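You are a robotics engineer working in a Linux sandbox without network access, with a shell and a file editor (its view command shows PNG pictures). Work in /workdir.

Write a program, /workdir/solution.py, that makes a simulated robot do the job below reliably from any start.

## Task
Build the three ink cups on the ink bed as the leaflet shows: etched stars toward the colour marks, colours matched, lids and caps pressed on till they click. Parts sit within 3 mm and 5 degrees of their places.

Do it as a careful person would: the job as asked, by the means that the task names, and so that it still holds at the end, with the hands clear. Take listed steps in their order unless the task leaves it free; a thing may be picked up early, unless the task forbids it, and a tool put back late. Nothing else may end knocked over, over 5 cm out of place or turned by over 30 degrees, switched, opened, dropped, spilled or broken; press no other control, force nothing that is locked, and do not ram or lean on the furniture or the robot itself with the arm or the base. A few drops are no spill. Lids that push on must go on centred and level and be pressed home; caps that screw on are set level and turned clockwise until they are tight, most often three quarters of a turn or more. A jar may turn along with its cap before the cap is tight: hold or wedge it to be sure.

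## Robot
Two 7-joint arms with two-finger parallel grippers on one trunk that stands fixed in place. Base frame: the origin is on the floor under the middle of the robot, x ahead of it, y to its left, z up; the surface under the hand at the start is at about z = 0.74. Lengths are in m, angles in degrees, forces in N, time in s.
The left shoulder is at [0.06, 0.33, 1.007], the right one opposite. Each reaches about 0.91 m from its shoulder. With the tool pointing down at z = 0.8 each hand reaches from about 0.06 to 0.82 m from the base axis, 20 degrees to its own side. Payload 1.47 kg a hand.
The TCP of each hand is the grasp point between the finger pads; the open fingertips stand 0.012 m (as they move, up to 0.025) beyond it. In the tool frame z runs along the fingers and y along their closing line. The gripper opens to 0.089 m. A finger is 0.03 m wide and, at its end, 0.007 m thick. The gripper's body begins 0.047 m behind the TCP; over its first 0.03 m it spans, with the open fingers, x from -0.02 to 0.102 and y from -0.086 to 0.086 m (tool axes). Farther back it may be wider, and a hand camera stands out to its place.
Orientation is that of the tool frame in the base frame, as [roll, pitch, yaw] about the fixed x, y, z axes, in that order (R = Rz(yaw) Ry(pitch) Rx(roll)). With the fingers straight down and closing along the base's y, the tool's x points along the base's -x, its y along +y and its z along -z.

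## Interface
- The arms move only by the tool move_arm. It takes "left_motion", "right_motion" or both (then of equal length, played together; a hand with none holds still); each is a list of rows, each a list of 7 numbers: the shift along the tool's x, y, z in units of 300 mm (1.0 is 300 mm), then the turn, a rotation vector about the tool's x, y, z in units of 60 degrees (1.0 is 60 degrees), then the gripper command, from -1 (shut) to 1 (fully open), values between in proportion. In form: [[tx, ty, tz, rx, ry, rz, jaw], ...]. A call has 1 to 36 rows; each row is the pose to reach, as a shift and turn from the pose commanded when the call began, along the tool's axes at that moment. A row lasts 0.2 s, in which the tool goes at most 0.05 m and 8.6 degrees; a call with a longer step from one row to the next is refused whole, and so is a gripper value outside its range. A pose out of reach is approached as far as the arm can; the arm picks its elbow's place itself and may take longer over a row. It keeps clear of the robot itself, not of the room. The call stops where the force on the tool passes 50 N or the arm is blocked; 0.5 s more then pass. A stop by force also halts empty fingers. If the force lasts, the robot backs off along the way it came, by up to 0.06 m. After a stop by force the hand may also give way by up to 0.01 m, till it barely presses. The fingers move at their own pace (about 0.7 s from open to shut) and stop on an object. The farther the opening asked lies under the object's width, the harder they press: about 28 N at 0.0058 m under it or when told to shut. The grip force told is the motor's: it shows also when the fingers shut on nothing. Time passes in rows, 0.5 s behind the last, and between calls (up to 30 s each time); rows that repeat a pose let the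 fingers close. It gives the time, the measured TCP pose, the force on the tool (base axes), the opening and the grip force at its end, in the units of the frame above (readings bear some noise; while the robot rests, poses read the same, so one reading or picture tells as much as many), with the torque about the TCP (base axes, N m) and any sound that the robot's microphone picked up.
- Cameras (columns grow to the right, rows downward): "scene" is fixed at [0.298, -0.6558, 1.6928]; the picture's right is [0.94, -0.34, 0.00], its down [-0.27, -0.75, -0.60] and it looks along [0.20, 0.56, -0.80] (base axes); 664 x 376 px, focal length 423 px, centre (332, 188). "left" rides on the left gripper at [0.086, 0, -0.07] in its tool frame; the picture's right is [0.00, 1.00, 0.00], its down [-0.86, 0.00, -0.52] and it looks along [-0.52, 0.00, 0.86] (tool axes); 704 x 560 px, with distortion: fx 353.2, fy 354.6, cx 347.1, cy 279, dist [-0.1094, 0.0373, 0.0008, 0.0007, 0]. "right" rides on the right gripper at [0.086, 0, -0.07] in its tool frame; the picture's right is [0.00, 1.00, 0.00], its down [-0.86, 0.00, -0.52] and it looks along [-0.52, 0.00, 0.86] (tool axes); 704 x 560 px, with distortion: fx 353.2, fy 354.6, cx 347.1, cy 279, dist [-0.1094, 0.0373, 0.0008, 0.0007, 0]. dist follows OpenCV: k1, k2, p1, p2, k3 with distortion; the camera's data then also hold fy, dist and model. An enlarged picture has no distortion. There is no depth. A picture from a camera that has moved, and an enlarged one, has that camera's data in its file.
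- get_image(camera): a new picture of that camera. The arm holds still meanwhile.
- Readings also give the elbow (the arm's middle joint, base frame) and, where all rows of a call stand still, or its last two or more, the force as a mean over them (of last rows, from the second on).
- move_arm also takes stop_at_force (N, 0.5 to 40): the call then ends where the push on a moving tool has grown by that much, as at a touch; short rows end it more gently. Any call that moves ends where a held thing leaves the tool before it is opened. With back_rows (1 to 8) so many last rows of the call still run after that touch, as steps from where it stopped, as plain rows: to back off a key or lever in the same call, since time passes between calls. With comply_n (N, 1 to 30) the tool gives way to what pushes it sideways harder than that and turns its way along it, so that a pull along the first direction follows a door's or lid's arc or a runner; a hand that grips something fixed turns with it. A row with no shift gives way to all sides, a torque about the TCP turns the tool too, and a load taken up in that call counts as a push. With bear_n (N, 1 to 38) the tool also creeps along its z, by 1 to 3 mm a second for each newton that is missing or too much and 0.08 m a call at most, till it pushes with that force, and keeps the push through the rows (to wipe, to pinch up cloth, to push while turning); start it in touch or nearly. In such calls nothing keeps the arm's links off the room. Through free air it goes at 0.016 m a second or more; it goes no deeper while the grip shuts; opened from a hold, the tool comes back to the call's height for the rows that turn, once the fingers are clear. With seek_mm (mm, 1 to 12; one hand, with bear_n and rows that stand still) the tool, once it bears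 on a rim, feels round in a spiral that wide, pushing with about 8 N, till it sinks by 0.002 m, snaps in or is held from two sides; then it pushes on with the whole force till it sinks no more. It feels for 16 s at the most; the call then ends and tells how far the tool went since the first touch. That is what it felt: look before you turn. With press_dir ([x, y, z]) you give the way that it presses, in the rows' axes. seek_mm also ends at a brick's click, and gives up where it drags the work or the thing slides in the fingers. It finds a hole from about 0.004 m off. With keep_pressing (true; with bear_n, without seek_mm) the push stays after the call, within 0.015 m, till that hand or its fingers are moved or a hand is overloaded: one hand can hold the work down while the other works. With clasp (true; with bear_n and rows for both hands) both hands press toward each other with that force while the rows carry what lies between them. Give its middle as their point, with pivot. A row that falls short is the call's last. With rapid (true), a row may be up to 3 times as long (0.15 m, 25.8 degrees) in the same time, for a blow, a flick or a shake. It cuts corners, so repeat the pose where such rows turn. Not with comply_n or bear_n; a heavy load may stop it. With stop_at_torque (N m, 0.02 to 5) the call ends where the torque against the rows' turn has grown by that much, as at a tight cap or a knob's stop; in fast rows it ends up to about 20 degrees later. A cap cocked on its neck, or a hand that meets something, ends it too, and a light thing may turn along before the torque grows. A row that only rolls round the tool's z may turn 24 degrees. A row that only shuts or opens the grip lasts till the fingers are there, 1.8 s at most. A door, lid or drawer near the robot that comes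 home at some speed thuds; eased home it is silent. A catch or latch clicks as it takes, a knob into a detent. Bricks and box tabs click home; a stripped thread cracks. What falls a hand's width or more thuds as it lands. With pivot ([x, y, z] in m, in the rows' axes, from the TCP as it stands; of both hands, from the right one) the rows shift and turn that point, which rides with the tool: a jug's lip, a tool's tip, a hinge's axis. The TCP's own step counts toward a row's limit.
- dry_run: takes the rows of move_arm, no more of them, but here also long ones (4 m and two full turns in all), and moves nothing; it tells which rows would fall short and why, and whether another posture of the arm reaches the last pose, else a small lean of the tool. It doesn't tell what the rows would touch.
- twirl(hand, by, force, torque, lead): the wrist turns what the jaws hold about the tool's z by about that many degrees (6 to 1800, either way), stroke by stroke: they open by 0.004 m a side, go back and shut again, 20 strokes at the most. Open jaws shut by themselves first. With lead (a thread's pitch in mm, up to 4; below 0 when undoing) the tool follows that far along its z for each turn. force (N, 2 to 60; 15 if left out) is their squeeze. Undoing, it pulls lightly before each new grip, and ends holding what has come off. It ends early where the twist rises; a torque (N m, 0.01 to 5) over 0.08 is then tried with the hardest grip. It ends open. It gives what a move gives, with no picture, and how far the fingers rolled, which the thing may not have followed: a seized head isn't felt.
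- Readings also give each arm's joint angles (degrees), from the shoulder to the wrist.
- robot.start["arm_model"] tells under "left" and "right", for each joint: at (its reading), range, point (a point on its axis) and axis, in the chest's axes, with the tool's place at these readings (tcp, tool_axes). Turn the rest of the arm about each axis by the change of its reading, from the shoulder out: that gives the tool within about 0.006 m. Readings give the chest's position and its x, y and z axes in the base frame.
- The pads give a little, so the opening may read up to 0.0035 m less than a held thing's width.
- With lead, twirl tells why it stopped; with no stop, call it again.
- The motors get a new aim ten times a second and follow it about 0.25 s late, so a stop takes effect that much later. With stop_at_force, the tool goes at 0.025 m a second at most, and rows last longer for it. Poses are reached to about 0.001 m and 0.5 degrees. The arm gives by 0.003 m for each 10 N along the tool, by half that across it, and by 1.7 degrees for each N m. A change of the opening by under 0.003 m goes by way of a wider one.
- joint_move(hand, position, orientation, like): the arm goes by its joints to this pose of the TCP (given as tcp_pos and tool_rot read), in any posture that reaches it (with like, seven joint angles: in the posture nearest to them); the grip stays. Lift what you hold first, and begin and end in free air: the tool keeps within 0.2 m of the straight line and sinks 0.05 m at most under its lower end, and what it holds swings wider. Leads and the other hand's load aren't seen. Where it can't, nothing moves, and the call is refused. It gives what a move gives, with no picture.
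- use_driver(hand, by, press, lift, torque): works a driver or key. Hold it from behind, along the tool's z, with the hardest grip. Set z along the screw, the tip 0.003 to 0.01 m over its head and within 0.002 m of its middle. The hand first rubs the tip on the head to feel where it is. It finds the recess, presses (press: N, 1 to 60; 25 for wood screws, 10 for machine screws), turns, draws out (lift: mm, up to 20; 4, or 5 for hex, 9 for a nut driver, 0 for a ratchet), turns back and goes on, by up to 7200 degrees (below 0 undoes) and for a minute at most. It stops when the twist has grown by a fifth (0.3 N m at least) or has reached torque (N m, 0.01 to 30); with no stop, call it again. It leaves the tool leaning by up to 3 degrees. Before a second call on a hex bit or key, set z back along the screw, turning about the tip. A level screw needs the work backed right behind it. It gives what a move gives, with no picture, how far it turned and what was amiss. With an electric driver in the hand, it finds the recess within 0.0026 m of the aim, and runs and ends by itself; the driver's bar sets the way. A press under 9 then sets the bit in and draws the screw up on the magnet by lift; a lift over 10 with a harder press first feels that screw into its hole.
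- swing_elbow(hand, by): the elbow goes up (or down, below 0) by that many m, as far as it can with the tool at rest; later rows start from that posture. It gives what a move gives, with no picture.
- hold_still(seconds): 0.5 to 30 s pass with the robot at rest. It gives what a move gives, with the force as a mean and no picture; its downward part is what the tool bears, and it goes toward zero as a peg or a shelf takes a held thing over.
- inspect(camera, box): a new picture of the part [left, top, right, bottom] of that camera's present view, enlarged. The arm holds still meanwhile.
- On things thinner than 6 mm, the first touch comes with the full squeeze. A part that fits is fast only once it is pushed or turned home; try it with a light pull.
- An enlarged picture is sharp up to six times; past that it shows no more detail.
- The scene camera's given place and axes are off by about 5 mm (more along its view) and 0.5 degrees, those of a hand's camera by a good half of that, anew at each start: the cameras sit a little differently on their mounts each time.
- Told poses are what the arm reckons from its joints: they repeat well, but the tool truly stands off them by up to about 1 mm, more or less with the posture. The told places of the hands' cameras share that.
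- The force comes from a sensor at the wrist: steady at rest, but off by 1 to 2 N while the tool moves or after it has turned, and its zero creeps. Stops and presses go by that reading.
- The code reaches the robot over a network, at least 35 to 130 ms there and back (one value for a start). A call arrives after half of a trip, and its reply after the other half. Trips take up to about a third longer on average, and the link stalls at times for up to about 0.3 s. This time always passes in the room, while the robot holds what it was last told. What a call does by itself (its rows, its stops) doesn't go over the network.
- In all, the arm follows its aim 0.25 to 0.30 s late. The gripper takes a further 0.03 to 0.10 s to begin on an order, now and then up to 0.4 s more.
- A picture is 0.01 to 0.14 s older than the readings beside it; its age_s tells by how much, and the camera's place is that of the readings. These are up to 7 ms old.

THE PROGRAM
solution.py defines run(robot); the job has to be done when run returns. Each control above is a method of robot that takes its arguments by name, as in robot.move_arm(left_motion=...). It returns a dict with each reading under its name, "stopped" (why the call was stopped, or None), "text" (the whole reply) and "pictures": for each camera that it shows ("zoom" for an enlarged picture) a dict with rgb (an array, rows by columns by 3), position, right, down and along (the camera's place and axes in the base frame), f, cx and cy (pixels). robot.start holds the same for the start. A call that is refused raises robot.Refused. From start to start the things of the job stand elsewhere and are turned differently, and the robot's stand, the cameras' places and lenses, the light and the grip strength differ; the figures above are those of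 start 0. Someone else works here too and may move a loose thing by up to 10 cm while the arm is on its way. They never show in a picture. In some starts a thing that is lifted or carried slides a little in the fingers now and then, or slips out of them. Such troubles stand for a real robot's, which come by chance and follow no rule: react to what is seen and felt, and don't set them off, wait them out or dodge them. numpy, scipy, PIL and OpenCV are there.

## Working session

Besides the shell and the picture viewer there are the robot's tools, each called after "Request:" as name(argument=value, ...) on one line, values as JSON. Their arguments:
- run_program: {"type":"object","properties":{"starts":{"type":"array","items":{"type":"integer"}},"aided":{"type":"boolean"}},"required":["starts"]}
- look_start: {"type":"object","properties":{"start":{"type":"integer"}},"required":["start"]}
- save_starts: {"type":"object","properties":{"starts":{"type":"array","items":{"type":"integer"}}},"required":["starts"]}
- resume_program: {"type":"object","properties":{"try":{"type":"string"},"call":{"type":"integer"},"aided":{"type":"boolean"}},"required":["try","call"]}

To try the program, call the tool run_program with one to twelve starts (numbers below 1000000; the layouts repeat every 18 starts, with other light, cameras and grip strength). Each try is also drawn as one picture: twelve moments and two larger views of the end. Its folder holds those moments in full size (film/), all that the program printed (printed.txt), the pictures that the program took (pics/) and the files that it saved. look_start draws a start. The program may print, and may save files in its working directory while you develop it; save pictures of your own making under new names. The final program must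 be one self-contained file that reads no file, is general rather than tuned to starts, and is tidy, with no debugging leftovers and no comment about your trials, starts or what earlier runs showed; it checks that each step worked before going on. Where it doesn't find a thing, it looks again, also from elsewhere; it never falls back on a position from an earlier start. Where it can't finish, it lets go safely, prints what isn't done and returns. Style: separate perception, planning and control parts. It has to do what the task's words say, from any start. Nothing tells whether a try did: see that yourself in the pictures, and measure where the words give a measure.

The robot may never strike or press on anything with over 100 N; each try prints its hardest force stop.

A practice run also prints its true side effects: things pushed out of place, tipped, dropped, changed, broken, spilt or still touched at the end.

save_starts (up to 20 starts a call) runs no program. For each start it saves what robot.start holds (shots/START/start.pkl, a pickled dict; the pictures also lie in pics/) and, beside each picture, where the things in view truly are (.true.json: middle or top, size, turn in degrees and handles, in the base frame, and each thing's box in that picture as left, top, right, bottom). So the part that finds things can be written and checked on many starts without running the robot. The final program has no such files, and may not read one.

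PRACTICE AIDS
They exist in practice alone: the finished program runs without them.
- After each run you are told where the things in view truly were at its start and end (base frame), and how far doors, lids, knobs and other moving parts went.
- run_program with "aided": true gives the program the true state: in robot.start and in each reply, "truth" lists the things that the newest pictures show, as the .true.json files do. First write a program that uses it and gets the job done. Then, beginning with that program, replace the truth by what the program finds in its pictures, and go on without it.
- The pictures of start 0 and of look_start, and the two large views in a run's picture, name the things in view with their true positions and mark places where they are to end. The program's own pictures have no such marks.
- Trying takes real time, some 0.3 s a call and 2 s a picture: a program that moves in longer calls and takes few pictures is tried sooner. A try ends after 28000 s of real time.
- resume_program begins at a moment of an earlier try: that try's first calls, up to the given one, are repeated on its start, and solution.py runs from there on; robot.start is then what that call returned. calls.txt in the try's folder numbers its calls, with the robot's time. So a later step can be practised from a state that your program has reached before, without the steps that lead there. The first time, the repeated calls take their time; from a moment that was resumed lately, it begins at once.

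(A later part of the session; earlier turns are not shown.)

```bash
cd /workdir; sed -n 331,700p src/b_perception.py
```

```text
    return (tinge < 0.16) & (brightness > 0.5) & (brightness < 1.7)


def find_table(sights, z):
    mosaic = Mosaic(sights, 4.0)
    bare = (mosaic.mean(z, table_coloured, 1)[..., 0] > 0.5).astype(np.uint8)
    bare = cv2.morphologyEx(bare, cv2.MORPH_OPEN, np.ones((9, 9), np.uint8))
    largest = max(cv2.findContours(bare, cv2.RETR_EXTERNAL, cv2.CHAIN_APPROX_SIMPLE)[0], key=cv2.contourArea)
    outline = cv2.convexHull(cv2.approxPolyDP(cv2.convexHull(largest), 1.5, True))[:, 0]
    return Table(z, mosaic.corner + outline * mosaic.cell)


def guesses(shape, sights, z, count, table=None):
    """Poses at which the shape's outline, standing at the height z, may show."""
    mosaic, shrink = Mosaic(sights, 1.25), 1 if shape.is_round else 2 if shape is PLATE else 3
    edges = cv2.resize(mosaic.mean(z + shape.level, lambda image, eye: edge_field(image), 2), None,
                       fx=1 / shrink, fy=1 / shrink, interpolation=cv2.INTER_AREA)
    cell = mosaic.cell * shrink
    layers, half = cv2.split(edges), int(shape.radius / cell) + 2
    yaws = [0] if shape.is_round else np.arange(-90, 90, 7.5 if shape is PLATE else 2.5)
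    best, best_yaw = np.full(edges.shape[:2], -1, np.float32), np.zeros(edges.shape[:2])
    for yaw in yaws:
        points, tangents = (part @ turned(yaw * UP).T for part in np.split(shape.outline, 2, 1))
        column, row = np.rint(points[:, :2] / cell + half).astype(int).T
        kernel = np.zeros((2 * half + 1, 2 * half + 1, 2), np.float32)
        np.add.at(kernel, (row, column), -doubled(tangents) / len(points))
        score = sum(cv2.filter2D(layer, -1, kernel[..., k], borderType=cv2.BORDER_CONSTANT)
                    for k, layer in enumerate(layers))
        best_yaw[score > best] = yaw
        best = np.maximum(best, score)
    poses = []
    while len(poses) < count and best.max() > 0.15:
        row, column = np.unravel_index(best.argmax(), best.shape)
        place = mosaic.corner + np.array([column, row]) * cell + (cell - mosaic.cell) / 2
        if table is None or table.margin(place) > 15:
            poses.append(upright(*place, z, best_yaw[row, column]))
        cv2.circle(best, (int(column), int(row)), int(min(shape.radius, 30) / cell), 0, -1)
    return poses


def candidates(shape, sights, z, count, table=None, others=()):
    """Upright things of one shape that the pictures show, the clearest first."""
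    found = []
    for pose in guesses(shape, sights, z, count, table):
        ways = [pose] if shape.is_round or shape is LEAFLET else [pose, pose @ upright(0, 0, 0, 180)]
        span = 3.0 if shape.is_round else 20.0 if shape is LEAFLET else 8.0
        things = [Thing(shape, way) for way in ways]
        things = [thing for thing in things if locate(thing, sights, others, span)]
        if things:
            thing = max(things, key=lambda option: option.score)
            if looks_right(thing, sights):
                found.append(thing)
    return sorted(found, key=lambda thing: -thing.score)


def take_stock(wanted, sights, table, known):
    """Finds up to so many things of each wanted shape on the table, beside the known ones."""
    options = []
    for shape, count in wanted.items():
        alike = sum(thing.shape is shape for thing in known)
        options += candidates(shape, sights, table.z, count + alike + 4, table, known)
    found = []
    for option in sorted(options, key=lambda thing: -thing.score):
        apart = not any(thing.covers(option) or option.covers(thing) for thing in known + found)
        missing = sum(thing.shape is option.shape for thing in found) < wanted[option.shape]
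        if option.score > CLEAR and apart and missing:
            found.append(option)
    return found


def unexplained(sight, things):
    """A picture without the edges that these things account for."""
    rest = copy(sight)
    rest.field = sight.field.copy()
    for thing in things:
        for trace in traces_of(thing, [sight], things, share=0.01):
            _, pixels, normals, scale = trace.lay(thing.pose)
            along = normals[:, ::-1] * [1, -1] * 3.0 / scale[:, None]
            strokes = np.rint(np.stack([pixels - along, pixels + along], 1)).astype(np.int32)
            cv2.polylines(rest.field, strokes, False, (0, 0), 4)
    return rest


def blurred(sight):
    soft = copy(sight)
    soft.field = 1.6 * cv2.GaussianBlur(sight.field, (0, 0), 1.8)
    return soft


class Relief:
    """The heights of the table and of the things on it."""
    CELL = 3.0

    def __init__(self, table, things):
        self.corner = table.outline.min(0) - 400
        self.heights = np.full(((np.ptp(table.outline, axis=0) + 800) / self.CELL).astype(int), table.z, np.float32)
        for thing in things:
            low, high = self.cells(thing.corners.min(0)), self.cells(thing.corners.max(0)) + 1
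            x, y = (self.corner[k] + self.CELL * np.arange(low[k], high[k]) for k in range(2))
            z = np.arange(table.z, min(thing.corners[:, 2].max(), table.z + 150) + 1, 1.5)
            inside = thing.distance(np.stack(np.meshgrid(x, y, z, indexing='ij'), -1)) < 0.8
            window = np.s_[low[0]:high[0], low[1]:high[1]]
            self.heights[window] = np.maximum(self.heights[window], (inside * z).max(-1))

    def cells(self, points):
        return np.rint((points[..., :2] - self.corner) / self.CELL).astype(int)

    def landings(self, points, shifts):
        """By how much a thing with these points must be raised, at each level shift, to lie on top."""
        stride = np.array([self.heights.shape[1], 1])
        points = points[np.argsort(points[:, 2])]
        cells, first = np.unique(self.cells(points) @ stride, return_index=True)
        under = self.heights.take(np.rint(shifts[:, :2] / self.CELL).astype(int) @ stride[:, None] + cells, mode='clip')
        return (under - points[first, 2].astype(np.float32)).max(1)


def attitudes(thing, askew):
    """The axes that a fallen thing may have: lying on the table, or askew on something else."""
    shape = thing.shape
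    if shape.is_round:
        tilts = range(0, 91 if shape is RING else 181, 12) if askew else REST_TILTS[shape]
        angles = [(yaw, tilt, 0) for tilt in tilts
                  for yaw in np.linspace(0, 360, 1 + int(shape.radius * 1.2 * np.sin(np.radians(tilt))), False)]
    else:
        step = 400 / shape.radius
        yaws = yaw_of(thing.pose) + step * (np.arange(-7, 8) if askew else np.arange(-90 // step, 90 // step + 1))
        length, width = np.ptp(shape.corners, axis=0)[:2]
        tilts = product(*(np.arange(-2, 3) * min(1100 / size, 15) for size in (length, width))) if askew else [(0, 0)]
        angles = [(yaw, *tilt) for tilt in tilts for yaw in yaws]
    return Rotation.from_euler('ZYX', angles, degrees=True).as_matrix()


class Hunt:
    """The search in some pictures for a thing that may lie any way up."""
    TILE = 60.0

    def __init__(self, thing, sights, table, others):
        self.thing, self.table, self.others = thing, table, others
        self.sights = [unexplained(sight, others) for sight in sights]
        self.soft = [blurred(sight) for sight in self.sights]

    @cached_property
    def relief(self):
        return Relief(self.table, self.others)

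    def leads(self, place, askew):
        """For each attitude the best place near this one, as a merit and a pose."""
        shape, level = self.thing.shape, grid(self.TILE, Relief.CELL)
        place = np.r_[place[:2], self.table.z]
        sights = [sight for sight in self.soft if sight.shows(place + level[::25]).mean() > 0.3]
        sights = sorted(sights, key=lambda sight: np.linalg.norm(sight.camera[:3, 3] - place))[:3]
        for axes in attitudes(self.thing, askew) if sights else []:
            pose, shifts = pose_of(place) @ shape.resting(axes), level
            if askew:
                rise = self.relief.landings(carried(pose, shape.surface), level)
                near = cv2.dilate(rise.reshape(int(len(rise) ** 0.5), -1), None).ravel() > 1.5
                shifts = (level + rise[:, None] * UP)[near & (rise < 110)]
            traces = traces_of(Thing(shape, pose), sights, share=0.1) if len(shifts) else []
            if traces:
                merits = sum(trace.overlap(pose, shifts) - 0.15 * len(trace.edges) for trace in traces)
                yield merits.max(), pose_of(shifts[merits.argmax()]) @ pose

    def verdict(self, pose):
        """The thing fitted from this pose, and its merit: how far the edges that show outweigh those that do not."""
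        thing = replace(self.thing, pose=pose, lost=False)
        spin = 0.001 if thing.shape.is_round else 12
        for reaches, hiding in (((3.5, 2.5, 1.7, 1.2), []), ((1.2, 1.0, 0.8), self.others)):
            traces = traces_of(thing, self.sights, hiding, share=0.35)
            if not traces:
                return 0.0, thing
            refine(thing, traces, thing.pose @ pose_of(thing.shape.height / 2 * UP), (6, 6, 6, 12, 12, spin), reaches)
        counts, views = [len(trace.edges) for trace in traces], [replace(thing) for _ in traces]
        for view, trace in zip(views, traces):
            refine(view, [trace], thing.pose, (0.3, 0.3, 0.3, 0.001, 0.001, 0.001), (0.8, 0.5, 0.4))
        thing.score = np.average([view.score for view in views], weights=counts)
        points = carried(thing.pose, thing.shape.surface)
        gap_below = min([points[:, 2].min() - self.table.z] + [other.distance(points).min() for other in self.others])
        possible = -4 < gap_below < 4 and looks_right(thing, self.sights) and thing.colour == self.thing.colour
        return possible * ((thing.score - CLEAR) * sum(counts) - 0.12 * len(thing.shape.edges)), thing

    def best(self, places, askew):
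        """The thing as it lies near one of the places, or None."""
        leads = sorted((lead for place in places for lead in self.leads(place, askew)), key=lambda lead: -lead[0])
        tried = []
        for _, pose in leads:
            if len(tried) < 30 and sum(gap(pose, other) < self.thing.shape.radius + 10 for other in tried) < 8:
                tried.append(pose)
        verdicts = [self.verdict(pose) for pose in tried]
        for _, thing in sorted(verdicts, key=lambda verdict: -verdict[0])[:3]:
            middle = thing.pose @ pose_of(thing.shape.height / 2 * UP)
            verdicts += [self.verdict(nudge(np.r_[0, 0, 0, 180 * axis], middle) @ thing.pose) for axis in np.eye(3)]
        merit, thing = max(verdicts, key=lambda verdict: verdict[0], default=(0, None))
        return thing if merit > 0 else None


def fit_held(thing, sight, span, swing):
    """Fits a thing between the pads, where it can have slid and swung but not moved across."""
    frame = sight.tool @ pose_of((0, 0, 15))
    forward, _, along = frame[:3, :3].T
    turns = [nudge(np.r_[0, 0, 0, 0, angle, 0], frame)
             for angle in np.linspace(-swing, swing, 2 * int(swing * thing.shape.radius / 90) + 5)]
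    shifts = grid(span, min(span / 10, 1.0), forward, along)
    traces = traces_of(thing, [sight])
    if traces:
        slide(thing, traces, shifts[np.abs(shifts @ along) < 16], turns, reluctance=12.0)
        traces = traces_of(thing, [sight])
    if traces:
        freedom = 1.0, 0.4, 0.5, 0.3, 1.5, 0.001 if thing.shape.is_round else 0.5
        refine(thing, traces, frame, freedom, (1, 0.6, 0.4, 0.3, 0.3))
    return bool(traces) and thing.score > CLEAR


def twist_change(source, target):
    """The matrix that takes a twist from one frame's axes into another's."""
    relative = inverse(target) @ source
    turn, lever = relative[:3, :3], np.cross(np.eye(3), relative[:3, 3])
    return np.block([[turn, np.radians(lever @ turn)], [np.zeros((3, 3)), turn]])


def calibrate(bed, sights, reaches=(3, 2, 1.5, 1, 0.7, 0.5, 0.4, 0.4)):
    """Fits the bed's pose and the errors of cameras and arms to pictures of the bed from many sides."""
    eyes = list({sight.eye: None for sight in sights})
    freedom = np.r_[50, 50, 10, 0.01, 0.01, 10, np.tile([1, 1, 1, 0.4, 0.4, 0.4, 0.7, 0.7, 0.7], len(eyes))]
    posture_error = np.diag(np.square([0.25, 0.25, 0.25, 0.05, 0.05, 0.05]))
    start, mounts, state = bed.pose, [eye.mount for eye in eyes], np.zeros(len(freedom))
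    for reach in reaches:
        weights, pull = np.diag(1 / freedom ** 2), -state / freedom ** 2
        for trace in traces_of(bed, sights):
            seen = Thing(BED, bed.pose)
            if reach > 1:
                slide(seen, [trace], grid(2 * reach, reach / 4))
            frame = pose_of(bed.pose[:3, 3])
            weight, push, _ = trace.evidence(seen.pose, frame, min(reach, 2.0))
            push = push + weight[:, :3] @ (seen.pose - bed.pose)[:3, 3]
            rows, first = np.eye(6, len(freedom)), 6 + 9 * eyes.index(trace.sight.eye)
            rows[:, first:first + 6] = -twist_change(trace.sight.tool, frame)
            rows[:3, first + 6:first + 9] = -np.eye(3)
            damping = np.linalg.inv(np.eye(6) + weight @ posture_error)
            weights, pull = weights + rows.T @ damping @ weight @ rows, pull + rows.T @ damping @ push
        state = state + np.linalg.solve(weights, pull)
        bed.pose = nudge(state[:6], pose_of(start[:3, 3])) @ start
        for eye, mount, errors in zip(eyes, mounts, state[6:].reshape(-1, 9)):
            eye.shift, eye.mount, eye.offset = errors[:3], pose_of(axes=turned(errors[3:6])) @ mount, errors[6:]


def find_bed(sights):
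    """The bed, tried at table heights ever farther from the usual one."""
    for z in TABLE_HEIGHT + BED_HEIGHT + np.array([0, 8, -8, 16, -16, 24, -24, 32, -32]):
        for bed in candidates(BED, sights, z, 3)[:1]:
            if bed.score > CLEAR:
                return replace(bed, built=True)
    return None


class World:
    """What is known of the table and of the things on it."""

    def __init__(self, bed, sights):
        self.bed, self.table = bed, find_table(sights, bed.pose[2, 3] - BED_HEIGHT)
        self.marks = mark_colours(bed, sights)
        self.things = [bed]
        self.seated = {(BED, None): bed}        # by shape and station
        self.restock(sights)

    def seat_of(self, step):
        return self.seated[step.base_key].pose @ upright(*step.place)

    def add_to_work(self, part, step):
        part.pose, part.built, part.lost = self.seat_of(step), True, False
        self.seated[step.shape, step.station] = part

    def loose(self, shape, colour=None):
        return [thing for thing in self.things if thing.shape is shape and not thing.built and thing.colour == colour]

    def wanting(self):
        """How many things of each shape are not where they were last seen, or were never seen."""
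        counts = {shape: count - sum(thing.shape is shape and not thing.lost for thing in self.things)
                  for shape, count in STOCK.items()}
        return {shape: count for shape, count in counts.items() if count > 0}

    def restock(self, sights):
        """Searches pictures for the things that are wanting."""
        present = [thing for thing in self.things if not thing.lost]
        for found in take_stock(self.wanting(), sights, self.table, present):
            lost = [thing for thing in self.loose(found.shape, found.colour) if thing.lost]
            if lost:
                thing = min(lost, key=lambda option: gap(option.pose, found.pose))
                thing.pose, thing.lost = found.pose, False
            else:
                self.things.append(found)

    def others(self, thing):
        return [other for other in self.things if other is not thing and not other.lost]

    def sighting(self, thing, sights, span=4.0, swing=3.0, load=(), share=0.24):
        """A thing as the pictures show it near its place, with a low score if they do not; None out of view."""
        seen, rise = replace(thing), 0.3 if thing.built else 1.0
        return seen if locate(seen, sights, self.others(thing) + list(load), span, swing, share, rise) else None

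    def seat_shown(self, step, sight, part):
        """A step's seat in one picture: as all that is built shows it, and then as its base does close by."""
        seat, base, hiding = Thing(step.shape, self.seat_of(step)), self.seated[step.base_key], self.others(part) + [part]
        traces = {thing: Trace(sight, thing, hiding).rebase(inverse(seat.pose) @ thing.pose)
                  for thing in self.seated.values()}
        whole, near = [trace for trace in traces.values() if len(trace.edges)], traces[base]
        if whole:
            slide(seat, whole, grid(3, 0.5))
            refine(seat, whole, seat.pose, (2, 2, 0.001, 0.001, 0.001, 0.3), (1.0, 0.6, 0.4))
        close = np.linalg.norm(near.edges[:, :2], axis=1) < step.shape.radius + 25
        if close.sum() > 15:
            near.edges = near.edges[close]
            slide(seat, [near], grid(1.5, 0.5), reluctance=5.0)
            refine(seat, [near], seat.pose, (1, 1, 0.001, 0.001, 0.001, 0.001 if step.shape.is_round else 0.3),
                   (0.6, 0.4, 0.4))
        return seat.pose

    def review(self, sights):
        """Notes which loose parts in view are gone from their places, and searches for them."""
        gone = False
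        for thing in self.things:
            if not thing.built and thing.shape is not LEAFLET and not thing.lost:
                seen = self.sighting(thing, sights, share=0.62)
                thing.lost = seen is not None and seen.score < CLEAR
                gone |= thing.lost
        if gone:
            self.restock(sights)

    def is_off_table(self, thing):
        return thing.pose[2, 3] > self.table.z + 3 or slant_of(thing.pose) > 3

    def search_levels(self, thing, sights):
        """Searches for a lost thing at all heights at which it may have come to rest."""
        top = max([self.table.z + 8] + [other.pose[2, 3] + other.shape.height + 4 for other in self.others(thing)
                                       if other.plan_distance(thing.middle) < thing.shape.radius + 30
                                       and other.shape is not LEAFLET])
        found = find_fallen(thing, sights, np.arange(self.table.z, top, 3.5), self.others(thing))
        if found is not None:
            thing.pose, thing.lost = found.pose, False
```

```bash
cd /workdir; cat src/c_planning.py
```

```text
# ============================================================================
# Planning
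# ============================================================================

@dataclass(eq=False)
class Step:
    """One step of the leaflet: a part goes on a base, at a place given in the base's frame."""
    shape: Shape
    station: int                # None for the frame, which spans all three
    base: Shape
    place: tuple
    catch: float                # how much too high the part stands when it has missed its seat
    lead: float                 # from how high above its seat it can touch something

    @property
    def base_key(self):
        return self.base, self.station if self.base.is_round else None

    def is_done_by(self, part, seat, leeway):
        """Whether a part sits in the seat; the leeway widens what counts as level and down."""
        offset = twist_of(inverse(seat) @ part.pose)
        if self.shape in CLICKING:
            return part.clicked and np.abs(offset[:3]).max() < 3 * leeway
        square = self.shape.is_round or abs(offset[5]) < 3
        return square and gap(part.pose, seat) < 3 and offset[2] < 1.4 * leeway and slant_of(part.pose) < 1.8 * leeway

    def is_felt_home(self, touch, height):
        """Whether a part is down, by its height over the seat now and at its first touch, which may be the rim's."""
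        rim_error = touch - self.catch if abs(touch - self.catch) < min(1.8, self.catch / 2) else 0.0
        return height - rim_error < max(0.25 * self.catch + 0.3, 1.5 if rim_error == 0 else 0)

    def __str__(self):
        where = '' if self.station is None else f' of the {("left", "middle", "right")[self.station]} cup'
        return f'the {self.shape.name}{where}'


def leaflet_steps():
    """The leaflet's steps in their order; those of one stage may come in any order."""
    def stage(shape, base, catch, lead, place):
        return [Step(shape, k, base, place(y), catch, lead) for k, y in enumerate(STATIONS)]
    return [stage(PLATE, BED, 4.3, 5, lambda y: (0, y, 0)),
            [Step(FRAME, None, BED, (22.7, 0, 11), 14, 16)],
            stage(RING, FRAME, 3, 4, lambda y: (-2.7, y, -1)),
            stage(BARREL, RING, 7, 8, lambda y: (0, 0, 6)),
            stage(CORE, BARREL, 6.5, 42, lambda y: (0, 0, 2)),
            stage(LID, BARREL, 6, 20, lambda y: (0, 0, 37)),
            stage(CAP, LID, 6.5, 7, lambda y: (0, 0, 24))]


PLAY = 12.0     # how much wider than a thing the fingers open round it


@dataclass(eq=False)
class Grip:
    entry: np.ndarray           # the tool in the thing's frame as the fingers shut
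    hold: np.ndarray            # and once the thing has lined up with the pads
    width: float
    height: float               # of the fingertips over the thing's foot
    cost: float
    sink: float = 0.0           # how much deeper the fingers feel for something to rest on
    spread: float = 3.0         # by how much more than the width the shut fingers may stand open

    @property
    def opening(self):
        return self.width + PLAY

    def is_shut_on_it(self, opening):
        return self.width - min(4.0, self.width / 3) < opening < self.width + self.spread


def pinch(place, width, azimuth, lean, roll=0.0):
    """The tool pose whose pads take an upright line from this point upward."""
    sine = np.sin(np.radians(lean))
    rise = min(2.5, FINGER_HALF_WIDTH * abs(sine))
    forward = rise / sine - np.sign(sine) * FINGER_HALF_WIDTH if sine else 0.0
    axes = attitude(azimuth, lean, roll)
    return pose_of(place + rise * UP - axes @ (forward, 0, fingertip(width)), axes)


def rib_grips():
    """Grips on the frame's rib, right down on its sheet; one that comes in rolled tips the frame over to the pads."""
    grips = []
    for azimuth, lean, roll, y in product((-90, 90), (0, 10, 20, 30, 40), range(-36, 37, 6), range(-60, 61, 20)):
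        hold = pinch(np.array([RIB_X, y, 5.0]), RIB_WIDTH, azimuth, lean)
        entry = nudge(np.r_[0, 0, 0, roll, 0, 0], upright(RIB_X, y, 13, azimuth)) @ hold
        lowest = carried(entry, np.vstack(finger_pieces(RIB_WIDTH + PLAY)[:2]))[:, 2].min()
        deeper = pose_of((0, 0, (2.0 - lowest) / entry[2, 2]))
        cost = (lean / 25) ** 2 + (roll / 15) ** 2 + (y / 35) ** 2
        grips.append(Grip(entry @ deeper, hold @ deeper, RIB_WIDTH, 2.0, cost, sink=3.0, spread=9.0))
    return grips


@lru_cache(maxsize=None)
def grips_of(shape):
    if shape is FRAME:
        return rib_grips()
    width = GRIP_WIDTHS[shape]
    heights = {PLATE: [2.5], RING: [2.5, 5], BARREL: [22], CORE: [39.5, 42.5], LID: [3], CAP: [2.5]}[shape]
    ways = [(0, 0)] if shape.is_round else product((0, 180), (0, -12, 12))
    grips = []
    for (azimuth, x), z, lean in product(ways, heights, (-15, 0, 10, 20, 28, 35, 42, 50, 57)):
        pose = pinch(np.array([x, 0, z]), width, azimuth, lean)
        grips.append(Grip(pose, pose, width, z, (lean / 20) ** 2 + (x / 10) ** 2 + (z - heights[0]) / 10 + (lean < 0)))
    return grips


class Reach:
    """Which tool poses one arm can take."""
    TO_WRIST, WRIST_OFFSET = 247.0, 76.0
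    SHORTEST, EASY, LONGEST = 215.0, 615.0, 640.0      # from the shoulder to the wrist's joint
    TWIST = 170.0                                      # of the azimuth against the arm's heading

    def __init__(self, shoulder):
        self.shoulder = shoulder
        self.parking = np.array([shoulder[0] + 290, shoulder[1] * 1.3, 1000, 0, 10, 0])

    def wrist(self, poses):
        along = poses[..., :3, 2]
        behind = poses[..., :3, 3] - self.TO_WRIST * along
        aside = self.shoulder - behind
        aside = aside - along * (aside * along).sum(-1, keepdims=True)
        return behind + self.WRIST_OFFSET * aside / np.linalg.norm(aside, axis=-1, keepdims=True)

    def stretch(self, poses):
        return np.linalg.norm(self.wrist(poses) - self.shoulder, axis=-1)

    def heading(self, places):
        way = places[..., :3] - self.shoulder
        return np.degrees(np.arctan2(way[..., 1], way[..., 0]))

    def cost(self, poses):
        """How awkward it is to work at these poses and just above them; infinite out of reach."""
        stretch = np.maximum(self.stretch(poses), self.stretch(pose_of(40 * UP) @ poses))
        azimuth = np.degrees(np.arctan2(poses[..., 0, 1], -poses[..., 1, 1]))
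        twist = np.abs(wrapped(azimuth - self.heading(poses[..., 3])))
        cost = (np.maximum(stretch - self.EASY, 0) / 18) ** 2 + (np.maximum(300 - stretch, 0) / 70) ** 2
        possible = (stretch > self.SHORTEST) & (stretch < self.LONGEST) & (twist < self.TWIST)
        return np.where(possible, cost + (twist / 170) ** 2, np.inf)

    def stance(self, pose):
        return stance_of(pose, self.heading(pose[:3, 3]))

    def drawn_in(self, stance):
        """The stance, moved level toward the shoulder as far as it must be."""
        for _ in range(8):
            pose = tool_pose(stance)
            way = (self.shoulder - self.wrist(pose)) * [1, 1, 0]
            excess = self.stretch(pose) - self.LONGEST
            if excess < 0.1:
                break
            stance = shifted(stance, way * excess / np.linalg.norm(way))
        return stance


def lattice(corners, spacing):
    """Balls, as rows of a middle and a radius, that stand for a convex piece."""
    share = np.linspace(0, 1, int(np.ptp(corners, axis=0).max() / spacing) + 2)[:, None, None, None]
    points = (corners[:, None] * share + corners * (1 - share)).reshape(-1, 3)
    points = points[np.unique(np.rint(points / spacing), axis=0, return_index=True)[1]]
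    points = np.vstack([points, corners])
    return np.c_[points, np.full(len(points), max(0.0, spacing - 6) / 3)]


@lru_cache(maxsize=None)
def hand_balls(opening):
    fingers = [lattice(piece, spacing) for piece, spacing in zip(finger_pieces(opening), (4, 4, 6, 6, 9, 9, 10, 10))]
    return np.vstack(fingers + [lattice(block.corners(), 15) for block in HAND_BODY])


def arm_balls(reach, pose, opening, load=None):
    """Balls that stand for the hand, for the forearm and for what the hand holds at this pose."""
    balls = hand_balls(round(opening))
    if load is not None:
        points = carried(load.pose, np.vstack([load.shape.corners, load.shape.edges[:, :3]]))
        balls = np.vstack([balls, np.c_[points, np.zeros(len(points))]])
    wrist = reach.wrist(pose)
    forearm = wrist + np.linspace(0, 0.4, 6)[:, None] * (reach.shoulder - wrist)
    return np.vstack([np.c_[carried(pose, balls[:, :3]), balls[:, 3]], np.c_[forearm, np.full(6, 60.0)]])


def clearances(balls, things, table):
    """The balls' distances from the table and from each thing that is near them."""
    lowest = balls[:, 2] - balls[:, 3]
    gaps = [lowest.min() - table.z]
    for thing in things:
        near = balls[lowest < thing.pose[2, 3] + thing.shape.height + thing.shape.radius * (1 - thing.pose[2, 2]) + 30]
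        near = near[np.linalg.norm(near[:, :3] - thing.pose[:3, 3], axis=1) - near[:, 3]
                    < np.hypot(thing.shape.radius, thing.shape.height) + 30]
        if len(near):
            gaps.append((thing.distance(near[:, :3]) - near[:, 3]).min())
    return np.array(gaps)


SPINS = np.array([upright(0, 0, 0, yaw) for yaw in range(0, 360, 10)])


class Site:
    """The ways in which the hands can take a thing from a pose, or set it down there."""

    def __init__(self, planner, thing, pose, taking=False, fitting=False, coming=(), grips=None):
        self.planner, self.thing, self.pose, self.coming = planner, thing, pose, list(coming)
        self.grips = grips or grips_of(thing.shape)
        tools = np.array([grip.entry if taking else grip.hold for grip in self.grips])
        self.poses = pose @ (SPINS if thing.shape.is_round else SPINS[:1]) @ tools[:, None]
        lean = np.degrees(np.arccos(np.clip(-self.poses[..., 2, 2], -1, 1)))
        self.costs = {hand: reach.cost(self.poses) + fitting * (lean / 18) ** 2
                      for hand, reach in planner.reaches.items()}
        self.bounds = {hand: costs.min(1) for hand, costs in self.costs.items()}
        self.grip_costs = np.array([grip.cost for grip in self.grips])
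        self.stands = {}

    def stand(self, hand, index):
        """The cost and the tool pose of the best way with this hand and grip."""
        if (hand, index) not in self.stands:
            best, costs = (np.inf, None), self.costs[hand][index]
            others = self.planner.obstacles(hand, self.thing) + self.coming
            for spin in np.argsort(costs):
                if costs[spin] >= best[0]:
                    break
                pose = self.poses[index, spin]
                cost = costs[spin] + self.planner.crowding(hand, pose, self.grips[index], others)
                best = (cost, pose) if cost < best[0] else best
            self.stands[hand, index] = best
        return self.stands[hand, index]

    def least_cost(self):
        least = np.inf
        for bound, hand, index in ranked({hand: self.grip_costs + self.bounds[hand] for hand in self.bounds}):
            if bound < least:
                least = min(least, self.grip_costs[index] + self.stand(hand, index)[0])
        return least


def ranked(bounds):
    return sorted((bound, hand, index) for hand in bounds for index, bound in enumerate(bounds[hand]) if bound < np.inf)


@dataclass(eq=False)
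class Carry:
    """One hand takes a thing at one tool pose and sets it down at another."""
    cost: float
    thing: Thing
    hand: str
    grip: Grip
    pick: np.ndarray
    put: np.ndarray
    rest: np.ndarray = None     # the thing's pose on the table, where that is only a stop on the way


class Planner:
    """Chooses hands, grips, stops on the table and routes."""
    STOP_COST = 4.0
    BERTH = 18.0
    ELBOW_ROOM = 300.0          # between a working hand and a parked one

    def __init__(self, reaches, world):
        self.reaches, self.world = reaches, world
        self.failed = []        # hands and tool poses at which something went wrong

    def obstacles(self, hand, *without):
        parked = [Thing(PARKED_HAND, upright(*reach.parking[:3]))
                  for other, reach in self.reaches.items() if other != hand]
        return [thing for thing in self.world.things if thing not in without] + parked

    def crowding(self, hand, pose, grip, others):
        """The cost of how close the opened hand comes to things; infinite if it would touch one."""
        if any(other.shape is PARKED_HAND and gap(other.pose, pose) < self.ELBOW_ROOM for other in others):
            return np.inf
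        gaps = clearances(arm_balls(self.reaches[hand], pose, grip.opening), others, self.world.table)
        repeats = sum(other == hand and np.abs(twist_of(inverse(pose) @ old)).max() < 15 for other, old in self.failed)
        return (np.maximum(9 - gaps[1:], 0) ** 2).sum() / 25 + 2.0 * repeats if gaps.min() > 1.0 else np.inf

    @staticmethod
    def bounds(source, target):
        """For each hand and grip, a cost that a carry between two sites cannot undercut."""
        own = source.grip_costs + gap(source.pose, target.pose) / 600
        return {hand: own + source.bounds[hand] + target.bounds[hand] for hand in source.bounds}

    def carry(self, source, target, limit=np.inf):
        """The cheapest carry between two sites, if one costs less than the limit."""
        best = None
        for cost, hand, index in ranked(self.bounds(source, target)):
            for site in source, target:
                cost += site.stand(hand, index)[0] - site.bounds[hand][index] if cost < limit else 0
            if cost < limit:
                limit, best = cost, Carry(cost, source.thing, hand, source.grips[index],
                                          source.stand(hand, index)[1], target.stand(hand, index)[1])
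        return best

    def free_spots(self, thing):
        """Poses on the table at which a thing would lie well apart from all others."""
        shape, table = thing.shape, self.world.table
        places = grid(520, 40) + (560, self.world.bed.pose[1, 3], table.z)
        places = places[(table.margin(places) > 110) & (places[:, 0] > 370) & (places[:, 0] < 770)]
        outline = np.vstack([shape.outline[::3, :3], shape.skin[::3]]) * [1, 1, 0]
        spots = []
        for yaw in [0] if shape.is_round else range(0, 360, 30):
            points = places[:, None] + outline @ turned(yaw * UP).T
            room = np.min([other.plan_distance(points).min(1) for other in self.world.things if other is not thing], 0)
            spots += [upright(*place, yaw) for place in places[(room > 25) & (table.margin(points).min(1) > 90)]]
        return spots

    def carry_by_stop(self, source, target, limit=np.inf, coming=()):
        """The first of two carries by way of a stop on the table, if they cost less than the limit."""
        stops, best = [], None
        for spot in self.free_spots(source.thing):
            down, up = Site(self, source.thing, spot), Site(self, source.thing, spot, taking=True, coming=coming)
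            legs = [min(map(np.min, self.bounds(*leg).values())) for leg in ((source, down), (up, target))]
            stops.append((sum(legs) + self.STOP_COST, down, up))
        for rank, (bound, down, up) in enumerate(sorted(stops, key=lambda stop: stop[0])[:60]):
            if bound >= limit or best and rank > 12:
                break
            first = self.carry(source, down, limit - self.STOP_COST)
            second = first and self.carry(up, target, limit - self.STOP_COST - first.cost)
            if second:
                limit = first.cost + second.cost + self.STOP_COST
                best, first.rest, first.cost = first, down.pose, limit
        return best

    def plan(self, things, seat):
        """The first carry on the cheapest way by which one of the things gets to a seat."""
        sites = [(Site(self, thing, thing.pose, taking=True), Site(self, thing, seat, fitting=True)) for thing in things]
        best = None
        for source, target in sites:
            best = self.carry(source, target, best.cost if best else np.inf) or best
        for least, source, target in sorted(((source.least_cost(), source, target) for source, target in sites),
                                            key=lambda option: option[0]):
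            if least + target.least_cost() + self.STOP_COST + 0.5 < (best.cost if best else np.inf):
                best = self.carry_by_stop(source, target, best.cost if best else np.inf) or best
        return best

    def rescue(self, thing, seat, coming):
        """A carry that takes a thing from where the coming parts would shut it in; None if they will not."""
        if self.world.bed.plan_distance(thing.pose[:3, 3]) > 160:
            return None
        now, later = (Site(self, thing, thing.pose, taking=True, coming=things) for things in ((), coming))
        if later.least_cost() <= now.least_cost() + self.STOP_COST:
            return None
        return self.carry_by_stop(now, Site(self, thing, seat, fitting=True), coming=coming)

    def way_out(self, hand, thing, grip, place):
        """A carry by which a hand sets what it holds down on the table, as near to a place as may be."""
        sites = [Site(self, thing, spot, grips=[grip]) for spot in self.free_spots(thing)]
        for site in sorted(sites, key=lambda site: site.bounds[hand][0] + gap(site.pose, place) / 150)[:60]:
            cost, pose = site.stand(hand, 0)
            if pose is not None:
                return Carry(cost, thing, hand, grip, None, pose, site.pose)
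        return None

    def can_stand(self, hand, stance, opening, thing):
        pose, reach = tool_pose(stance), self.reaches[hand]
        gaps = clearances(arm_balls(reach, pose, opening), self.obstacles(hand, thing), self.world.table)
        return gaps.min() > -0.8 and reach.stretch(pose) < reach.LONGEST + 4

    def is_clear(self, hand, stance, opening, load=None):
        balls = arm_balls(self.reaches[hand], tool_pose(stance), opening, load)
        return clearances(balls, self.obstacles(hand), self.world.table).min() > self.BERTH

    def lookout(self, hand, stance, opening, load=None):
        """A stance over a working one, from which the hand's camera sees the work past what it holds."""
        azimuth, lean = np.radians(stance[3:5])
        back = 0 if load is None else -60 * np.tan(max(lean, 0)) * np.array([np.cos(azimuth), np.sin(azimuth), 0])
        options = [self.reaches[hand].drawn_in(shifted(stance, back + rise * UP)) for rise in range(85, 200, 15)]
        return next((option for option in options if self.is_clear(hand, option, opening, load)), options[-1])

    def route(self, hand, start, goal, opening, load=None):
        """Stances that lead up from the start, across over everything and down to the goal."""
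        reach = self.reaches[hand]
        for extra, inward in product(range(0, 241, 20), (0, 120, 240)):
            ends = [np.r_[stance[:2], max(start[2], goal[2]) + extra, stance[3:]] for stance in (start, goal)]
            if inward:
                middle = np.mean(ends, 0)
                way = (reach.shoulder - middle[:3]) * [1, 1, 0]
                hub = middle[:3] + way / np.linalg.norm(way) * min(inward, np.linalg.norm(way) - 380)
                ends[1:1] = [np.r_[hub, start[3:]], np.r_[hub, goal[3:]]]
            across = [reach.drawn_in(stance) for stance in between(ends, 40, 8)]
            if all(self.is_clear(hand, stance, opening, load) for stance in across):
                up, down = between([start, ends[0]], 30, 8)[1:-1], between([ends[-1], goal], 30, 8)[1:]
                return [reach.drawn_in(stance) for stance in up + across + down]
        return None


def between(stances, length, angle):
    """The stances, with others between them so that no step is longer than this."""
    path = [stances[0]]
    for start, end in zip(stances, stances[1:]):
        change = end - start
        count = int(np.ceil(max(np.linalg.norm(change[:3]) / length, np.abs(change[3:]).sum() / angle)))
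        path += [start + change * (k + 1) / count for k in range(count)]
    return path


def stance_to_hold(load, pose, like):
    """The stance at which a held thing has a pose; a round one may be turned so as to keep the azimuth."""
    stance = stance_of(pose @ inverse(load.pose), like[3])
    if load.shape.is_round:
        stance = stance_of(pose @ upright(0, 0, 0, like[3] - stance[3]) @ inverse(load.pose), like[3])
    return stance


def approach_to(pick, thing, grip):
    """The stance just over a thing from which the open fingers come down along its sides."""
    across = (thing.pose @ grip.hold)[:3, 1]
    return shifted(pick, (thing.shape.height - grip.height + 12) * (UP - across * across[2]))


def viewpoint(point, azimuth, lean, distance):
    """The stance at which a point lies in the middle of the hand's picture."""
    return np.r_[point - attitude(azimuth, lean) @ (CAMERA_PLACE + distance * CAMERA_ALONG), azimuth, lean, 0]
```

```bash
cd /workdir; cat src/d_control.py
```

```text
# ============================================================================
# Control
# ============================================================================

class Trouble(Exception):
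    """Something went wrong that another try may mend."""


class Stuck(Exception):
    """The job cannot be finished."""


class Arm:
    """One arm with its hand and camera. It takes true stances and speaks to the robot in told ones."""
    RESTING_JOINTS = [0, -45, 0, 150, 0, 65, 0]

    def __init__(self, robot, hand):
        start = robot.start
        self.robot, self.hand = robot, hand
        shoulder = start['chest position'] + np.dot(start['arm_model'][hand]['point'][0], start['chest axes'])
        self.reach = Reach(1000 * shoulder)
        wrist_turn = start[f'{hand}_joint angles'][6] * (1 if hand == 'left' else -1)
        self.aim = np.r_[0, 0, 0, self.reach.heading(1000 * np.array(start[f'{hand}_tcp_pos'])) + wrist_turn, 0, 0]
        self.note(start)
        self.aim = self.told            # the told stance that the robot was last sent to
        self.is_cramped = False         # whether its joints have kept it from a stance
        self.opening = FULL_OPENING     # what the fingers were last told
        self.load = None                # what they hold, with its pose in the tool's frame
        self.left_behind = None         # what they held last, with its pose where it left them
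        self.eye = Eye(inverse(tool_pose(self.told)) @ camera_pose(start['pictures'][hand]))

    def note(self, reply):
        axes = Rotation.from_euler('xyz', reply[f'{self.hand}_tool_rot'], degrees=True).as_matrix()
        self.told = stance_of(pose_of(1000 * np.array(reply[f'{self.hand}_tcp_pos']), axes), self.aim[3])
        self.width, self.joints = 1000 * reply[f'{self.hand}_grip_width'], reply[f'{self.hand}_joint angles']

    def error(self, stance):
        return np.r_[self.eye.offset + attitude(*stance[3:]) @ self.eye.shift, 0, 0, 0]

    @property
    def stance(self):
        return self.told + self.error(self.told)

    @property
    def pose(self):
        return tool_pose(self.stance)

    def held(self):
        """What the hand holds, if anything, with its pose in the base frame."""
        return [] if self.load is None else [replace(self.load, pose=self.pose @ self.load.pose)]

    def send(self, path, **options):
        """One call through told stances; tells whether it was stopped."""
        start, before = inverse(tool_pose(self.aim)), self.held()
        jaw = float(np.clip(2 * self.opening / FULL_OPENING - 1, -1, 1))
        rows = [[*(twist_of(start @ tool_pose(stance)) / np.repeat((300, 60), 3)).tolist(), jaw] for stance in path]
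        reply = self.robot.move_arm(**{f'{self.hand}_motion': rows}, **options)
        self.aim = path[-1]
        self.note(reply)
        if reply['stopped'] or 'bear_n' in options:
            self.aim = self.told
        if self.load is not None:
            self.load.clicked |= any(sound in str(reply.get('heard')) for sound in ('snap', 'click'))
            if self.width < 0.6 * GRIP_WIDTHS[self.load.shape] or 'left the tool' in reply['text']:
                self.left_behind = min(self.held() + before, key=lambda thing: thing.pose[2, 3])
                self.left_behind.clicked, self.load = self.load.clicked, None
                raise Trouble('the part slipped out of the fingers')
        return bool(reply['stopped'])

    def move(self, stances):
        """Goes through the stances in free air and comes to rest."""
        goals = [stance - self.error(stance) for stance in stances]
        for _ in range(3):
            path = between([self.aim] + goals, 48, 8.4)[1:] + goals[-1:]
            for first in range(0, len(path), 36):
                if self.send(path[first:first + 36]):
                    raise Trouble('the hand was stopped on its way')
            miss, goals = self.told - self.aim, goals[-1:]
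            if np.abs(miss).max() < 3:
                self.aim = self.aim + miss * np.repeat((0.5, 0.3), 3)
                return
            self.aim = self.told
            if np.abs(miss).max() > 25:
                break
        self.is_cramped = True
        raise Trouble('the hand fell short of its goal')

    @property
    def is_wound_up(self):
        return self.is_cramped or self.joints[5] < 5 or abs(self.joints[4]) > 120

    def unwind(self):
        """Goes by its joints to the parking stance, in a plain posture; it has to be near there already."""
        self.aim, self.is_cramped = self.reach.parking, False
        orientation = Rotation.from_matrix(attitude(*self.aim[3:])).as_euler('xyz', degrees=True)
        self.note(self.robot.joint_move(hand=self.hand, position=(self.aim[:3] / 1000).tolist(),
                                        orientation=orientation.tolist(), like=self.RESTING_JOINTS))

    def feel(self, stance, force=4.0):
        """Goes slowly to a stance, or till it touches something; tells whether it did."""
        start, goal = self.aim, stance - self.error(stance)
        touched = self.send(between([start, goal], 3, 2)[1:], stop_at_force=force)
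        if touched:
            way = (goal - start)[:3]
            self.aim = start + (goal - start) * ((self.told - start)[:3] @ way) / (way @ way)
        return touched

    def bear(self, force, seek=None):
        """Presses down; with seek it feels round, so many mm wide, for a place to sink into."""
        options = {'seek_mm': seek} if seek else {}
        self.send([self.aim] * (3 if seek else 8), bear_n=force,
                  press_dir=(-UP @ attitude(*self.aim[3:])).tolist(), **options)

    def grip(self, opening):
        self.opening = opening
        self.send([self.aim])

    def release(self, opening):
        self.left_behind, self.load = self.held()[0], None
        self.grip(opening)

    def picture(self):
        return self.robot.get_image(camera=self.hand)['pictures'][self.hand]

    def look(self):
        sight = Sight(self.picture(), self.eye, self.width)
        self.told = stance_of(sight.told_tool, self.aim[3])
        return sight


class Builder:
    """Does the job step by step and checks each step."""
    ROUND = ((420, 420), (420, 130), (600, 130), (780, 130), (780, 420), (600, 420))
    TRIES = 12

    def __init__(self, robot):
        self.arms = {hand: Arm(robot, hand) for hand in ('left', 'right')}
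        self.stages = leaflet_steps()
        self.world = self.planner = None
        self.working = None     # the arm that is not parked

    # Moving about

    def follow_route(self, arm, stance, opening=None):
        widest = arm.width if arm.load else max(arm.width, opening or 0)
        if opening is not None and arm.load is None and not self.planner.is_clear(arm.hand, arm.stance, widest):
            self.follow_route(arm, self.planner.lookout(arm.hand, arm.stance, arm.width))
        route = self.planner.route(arm.hand, arm.stance, stance, widest, arm.load)
        if route is None:
            raise Trouble('there is no clear route')
        arm.opening = arm.opening if opening is None else opening
        arm.move(route)

    def travel(self, arm, stance, opening=None):
        """Takes an arm to a stance by a clear route, with the other one parked."""
        if self.working not in (None, arm) or arm.is_cramped or arm.is_wound_up and arm.load is None:
            self.park()
        self.working = arm
        self.follow_route(arm, stance, opening)

    def park(self):
        arm = self.working
        if arm is None:
            return
        try:
            self.follow_route(arm, np.r_[arm.reach.parking[:3], arm.stance[3:]] if arm.is_wound_up else arm.reach.parking)
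        except Trouble:
            if not arm.is_cramped or np.linalg.norm(arm.stance[:3] - arm.reach.parking[:3]) > 120:
                raise
        if arm.is_wound_up:
            arm.unwind()
        self.working = None

    def view(self, place, distance, turn, lean):
        """A picture of a place, taken by the hand that is better placed for it."""
        arm = min(self.arms.values(),
                  key=lambda arm: np.linalg.norm(arm.reach.shoulder - place) - 120 * (arm is self.working))
        stance = arm.reach.drawn_in(viewpoint(place, arm.reach.heading(place) + turn, lean, distance))
        while not self.planner.is_clear(arm.hand, stance, FULL_OPENING) and stance[2] < place[2] + 350:
            stance = arm.reach.drawn_in(shifted(stance, 20 * UP))
        self.travel(arm, stance, FULL_OPENING)
        return arm.look()

    # Finding things

    @staticmethod
    def tour(arm, stances):
        """Pictures from high stances, for as long as nothing is known of the table."""
        pictures = []
        for stance in stances:
            arm.move([arm.reach.drawn_in(stance) for stance in between([arm.stance, stance], 48, 8.4)])
            pictures.append(arm.picture())
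        arm.move([arm.reach.drawn_in(stance) for stance in between([arm.stance, arm.reach.parking], 48, 8.4)])
        return pictures

    def survey(self):
        """Looks the table over, calibrates the cameras on the bed and takes stock."""
        def overhead(x, y):
            return viewpoint(np.array([x, y, TABLE_HEIGHT]), 0, 31, 320)

        for arm in self.arms.values():
            self.tour(arm, [])
        sights = []
        for arm, side in zip(self.arms.values(), (1, -1)):
            pictures = self.tour(arm, [overhead(x, side * y) for x, y in self.ROUND])
            arm.eye.adjust(pictures)
            sights += [Sight(picture, arm.eye, FULL_OPENING) for picture in pictures]
        bed = find_bed(sights)
        if bed is None:
            for arm in self.arms.values():
                stances = [viewpoint(np.array([x, 0, TABLE_HEIGHT]), 0, 25, 400) for x in (500, 700)]
                sights += [Sight(picture, arm.eye, FULL_OPENING) for picture in self.tour(arm, stances)]
            bed = find_bed(sights)
        if bed is None:
            raise Stuck('the ink bed was not found')
        angled = []
        for arm, side in zip(self.arms.values(), (1, -1)):
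            end, wing = carried(bed.pose, (0, side * 50, 0)), bed.pose[1, 3] + side * 450
            stances = [overhead(x, wing) for x in (450, 720) if side * wing > 500]
            stances += [viewpoint(end, side * azimuth, lean, 240) for azimuth, lean in ((60, 8), (-20, 8), (-100, 15))]
            views = [Sight(picture, arm.eye, FULL_OPENING) for picture in self.tour(arm, stances)]
            sights, angled = sights + views[:-3], angled + views[-3:]
        calibrate(bed, sights + angled)
        self.world = World(bed, sights)
        self.planner = Planner({hand: arm.reach for hand, arm in self.arms.items()}, self.world)
        if self.world.wanting() or set(self.world.marks) != set(HUES):
            self.search_everywhere()

    def search_everywhere(self):
        """Looks the whole table over again, from other places than at first."""
        middle, z = self.world.bed.pose[1, 3], self.world.table.z
        sights = []
        for side in (1, -1):
            for x, y in ((450, 500), (650, 500), (850, 400), (850, 130), (650, 170), (450, 170)):
                sights.append(self.view(np.array([x, middle + side * y, z]), 340, 0, 25))
        self.world.review(sights)
        self.world.restock(sights)
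        self.world.marks = [new or old for new, old in zip(mark_colours(self.world.bed, sights), self.world.marks)]

    def search_near(self, thing):
        """Searches round the place where a thing was lost."""
        sights = []
        for turn in (0, 80, -80):
            if thing.lost:
                sights.append(self.view(thing.middle, 250, turn, 10))
                self.world.review(sights)
                self.world.restock(sights)
        if thing.lost:
            self.world.search_levels(thing, sights)

    def parts_for(self, step):
        """The loose parts that would do for a step; one that lies on the work comes first."""
        colour = self.world.marks[step.station] if step.shape in COLOURED else None
        for thing in self.world.loose(step.shape, colour):
            self.search_near(thing)
        if all(thing.lost for thing in self.world.loose(step.shape, colour)):
            self.search_everywhere()
        parts = [thing for thing in self.world.loose(step.shape, colour) if not thing.lost]
        if not parts:
            raise Stuck(f'no part was found for {step}')
        return [part for part in parts if self.world.is_off_table(part)] or parts

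    # Handling parts

    def take(self, carry):
        """Picks a thing up; gives the arm that holds it."""
        arm, thing, grip = self.arms[carry.hand], carry.thing, carry.grip
        pick = arm.reach.stance(carry.pick)
        self.travel(arm, self.planner.lookout(arm.hand, pick, grip.opening), grip.opening)
        sight, planned = arm.look(), thing.pose
        self.world.review([sight])
        seen = self.world.sighting(thing, [sight])
        if seen is None or seen.score < CLEAR:
            thing.lost = True
            raise Trouble(f'the {thing} is not where it was')
        thing.pose, thing.lost = seen.pose, False
        pick = stance_of(thing.pose @ inverse(planned) @ carry.pick, pick[3])
        if gap(thing.pose, planned) > 6 or not self.planner.can_stand(arm.hand, pick, grip.opening, thing):
            raise Trouble(f'things have moved round the {thing}')
        self.travel(arm, approach_to(pick, thing, grip))
        arm.feel(shifted(pick, -grip.sink * UP))
        if arm.stance[2] - pick[2] > 3:
            self.planner.failed.append((arm.hand, carry.pick))
            raise Trouble(f'the fingers met something over the {thing}')
        arm.grip(0.0)
        if not grip.is_shut_on_it(arm.width):
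            self.planner.failed.append((arm.hand, carry.pick))
            arm.grip(grip.opening)
            raise Trouble(f'the fingers did not shut on the {thing}')
        slid = (inverse(arm.pose) @ tool_pose(pick))[:3, 3] * [1, 0, 1]
        arm.load = replace(thing, pose=pose_of(slid) @ inverse(grip.hold), clicked=False)
        self.world.things.remove(thing)
        return arm

    def look_with_load(self, arm, put):
        """Carries the load over the place where it is to go and measures how it is held; gives the picture."""
        self.travel(arm, self.planner.lookout(arm.hand, put, arm.width, arm.load))
        sight = arm.look()
        for span, swing in ((6, 9), (max(16, arm.load.shape.radius / 2), 45)):
            held, = arm.held()
            if fit_held(held, sight, span, swing):
                arm.load.pose = inverse(arm.pose) @ held.pose
                break
        return sight

    def note_left_behind(self, arm, thing, lost):
        left = arm.left_behind
        thing.pose = upright(*left.pose[:3, 3], yaw_of(left.pose))
        thing.lost, thing.clicked = lost, left.clicked
        self.world.things.append(thing)

    def set_down(self, arm, carry):
        """Sets the load down on the table."""
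        put = arm.reach.stance(carry.put)
        self.look_with_load(arm, put)
        put = stance_to_hold(arm.load, carry.rest, put)
        self.travel(arm, shifted(put, 14 * UP))
        arm.feel(shifted(put, -4 * UP))
        arm.release(carry.grip.opening)
        self.note_left_behind(arm, carry.thing, lost=arm.stance[2] - put[2] > 3)
        carry.thing.pose[2, 3] = self.world.table.z

    def insert(self, arm, step, put):
        """Lowers the load into its seat and presses it home; tells whether it got there."""
        def height():
            return (arm.pose @ arm.load.pose - tool_pose(put) @ arm.load.pose)[2, 3]

        def is_home():
            return arm.load.clicked if step.shape in CLICKING else step.is_felt_home(touch, height())

        self.travel(arm, shifted(put, (step.lead + 10) * UP))
        if not arm.feel(shifted(put, (step.catch + 2.5) * UP)):
            arm.feel(shifted(put, (put - arm.stance)[:3] * [1, 1, 0] - 3 * UP))
        touch = height()
        if touch > step.catch + 3:
            return False
        for force, seek in ((5, None), (7, 3), (7, 4)):
            if not is_home():
                arm.bear(force, seek)
        if step.shape in CLICKING:
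            for force in (12, 18, 25)[:3 if step.shape is LID else 2]:
                if not is_home() and height() < step.catch - 1.5:
                    arm.bear(force)
        if is_home() and height() > 1.5:
            arm.bear(5)
        return is_home()

    def fit(self, arm, step, carry):
        """Fits the load into its seat, lets go and looks at how it sits there."""
        thing, put = carry.thing, arm.reach.stance(carry.put)
        for _ in range(4):
            sight = self.look_with_load(arm, put)
            seat = self.world.seat_shown(step, sight, *arm.held())
            put = stance_to_hold(arm.load, seat, put)
            if not self.planner.can_stand(arm.hand, put, carry.grip.opening, thing):
                raise Trouble(f'the {thing} sits badly in the fingers')
            if self.insert(arm, step, put):
                break
        else:
            self.planner.failed.append((arm.hand, carry.put))
            raise Trouble(f'the {thing} did not go home')
        arm.release(carry.grip.opening)
        self.note_left_behind(arm, thing, lost=True)
        thing.pose = seat
        self.travel(arm, self.planner.lookout(arm.hand, arm.stance, carry.grip.opening))
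        sights = [arm.look()]
        seen = self.world.sighting(thing, sights, 2.0, 1.0)
        if seen is not None and settle(seen, sights, self.world.others(thing)) and seen.score > CLEAR:
            if step.is_done_by(seen, seat, 3.0):
                self.world.add_to_work(thing, step)

    def recover(self, carry):
        """After trouble: sets down what a hand still holds, and notes where a dropped thing may be."""
        arm = self.working
        if arm is not None and arm.load is not None:
            hold = inverse(arm.load.pose)
            way = self.planner.way_out(arm.hand, carry.thing, replace(carry.grip, hold=hold), arm.pose)
            if way is None:
                raise Stuck(f'there is no room to set the {carry.thing} down')
            self.set_down(arm, way)
        if carry is not None and carry.thing not in self.world.things:
            self.note_left_behind(arm, carry.thing, lost=True)

    def persist(self, what, plan, finish):
        """Makes the carries that plan() gives, each ended by finish(), till it gives no more."""
        carry, troubled = None, False
        for _ in range(self.TRIES):
            try:
                if troubled:
                    self.recover(carry)
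                carry, troubled = plan(), False
                if carry is None:
                    return
                finish(self.take(carry), carry)
            except Trouble as trouble:
                print(f'{what}: {trouble}')
                troubled = True
        self.recover(carry)
        raise Stuck(f'{what} failed too often')

    def do(self, step):
        def plan():
            if (step.shape, step.station) in self.world.seated:
                return None
            parts, seat = self.parts_for(step), self.world.seat_of(step)
            for part in parts:
                if step.is_done_by(part, seat, 1.0):
                    return self.world.add_to_work(part, step)
            carry = self.planner.plan(parts, seat)
            if carry is None:
                raise Stuck(f'no hand can bring {step}')
            return carry

        def finish(arm, carry):
            return self.fit(arm, step, carry) if carry.rest is None else self.set_down(arm, carry)

        self.persist(step, plan, finish)

    def make_way(self, stages):
        """Moves loose parts out of the nooks that the stages to come would make."""
        seats = {key: thing.pose for key, thing in self.world.seated.items()}
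        coming = []
        for step in (step for stage in stages for step in stage):
            seats[step.shape, step.station] = seats[step.base_key] @ upright(*step.place)
            coming.append(Thing(step.shape, seats[step.shape, step.station]))
        for thing in [thing for thing in self.world.things if (thing.shape, 1) in seats and not thing.built]:
            def plan():
                self.search_near(thing)
                return None if thing.lost else self.planner.rescue(thing, seats[thing.shape, 1], coming)

            if thing.shape is not stages[0][0].shape:
                self.persist(f'moving the {thing} aside', plan, self.set_down)

    def build(self):
        self.survey()
        for index, stage in enumerate(self.stages):
            if index > 0:
                self.make_way(self.stages[index:])
            parts = [thing.pose[1, 3] for thing in self.world.things if thing.shape is stage[0].shape]
            from_left = sum(parts) > len(parts) * self.world.bed.pose[1, 3]
            for step in stage[::-1] if from_left else stage:
                self.do(step)

    def undone(self):
        seated = self.world.seated if self.world else {}
        return [str(step) for stage in self.stages for step in stage if (step.shape, step.station) not in seated]


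def run(robot):
    builder = Builder(robot)
    try:
        builder.build()
    except (Stuck, Trouble, robot.Refused) as reason:
        print(f'Stopped: {reason}.')
    try:
        builder.park()
    except (Trouble, robot.Refused) as reason:
        print(f'A hand was not parked: {reason}.')
    undone = builder.undone()
    print('Not done: ' + ', '.join(undone) + '.' if undone else 'All three ink cups are built.')
```

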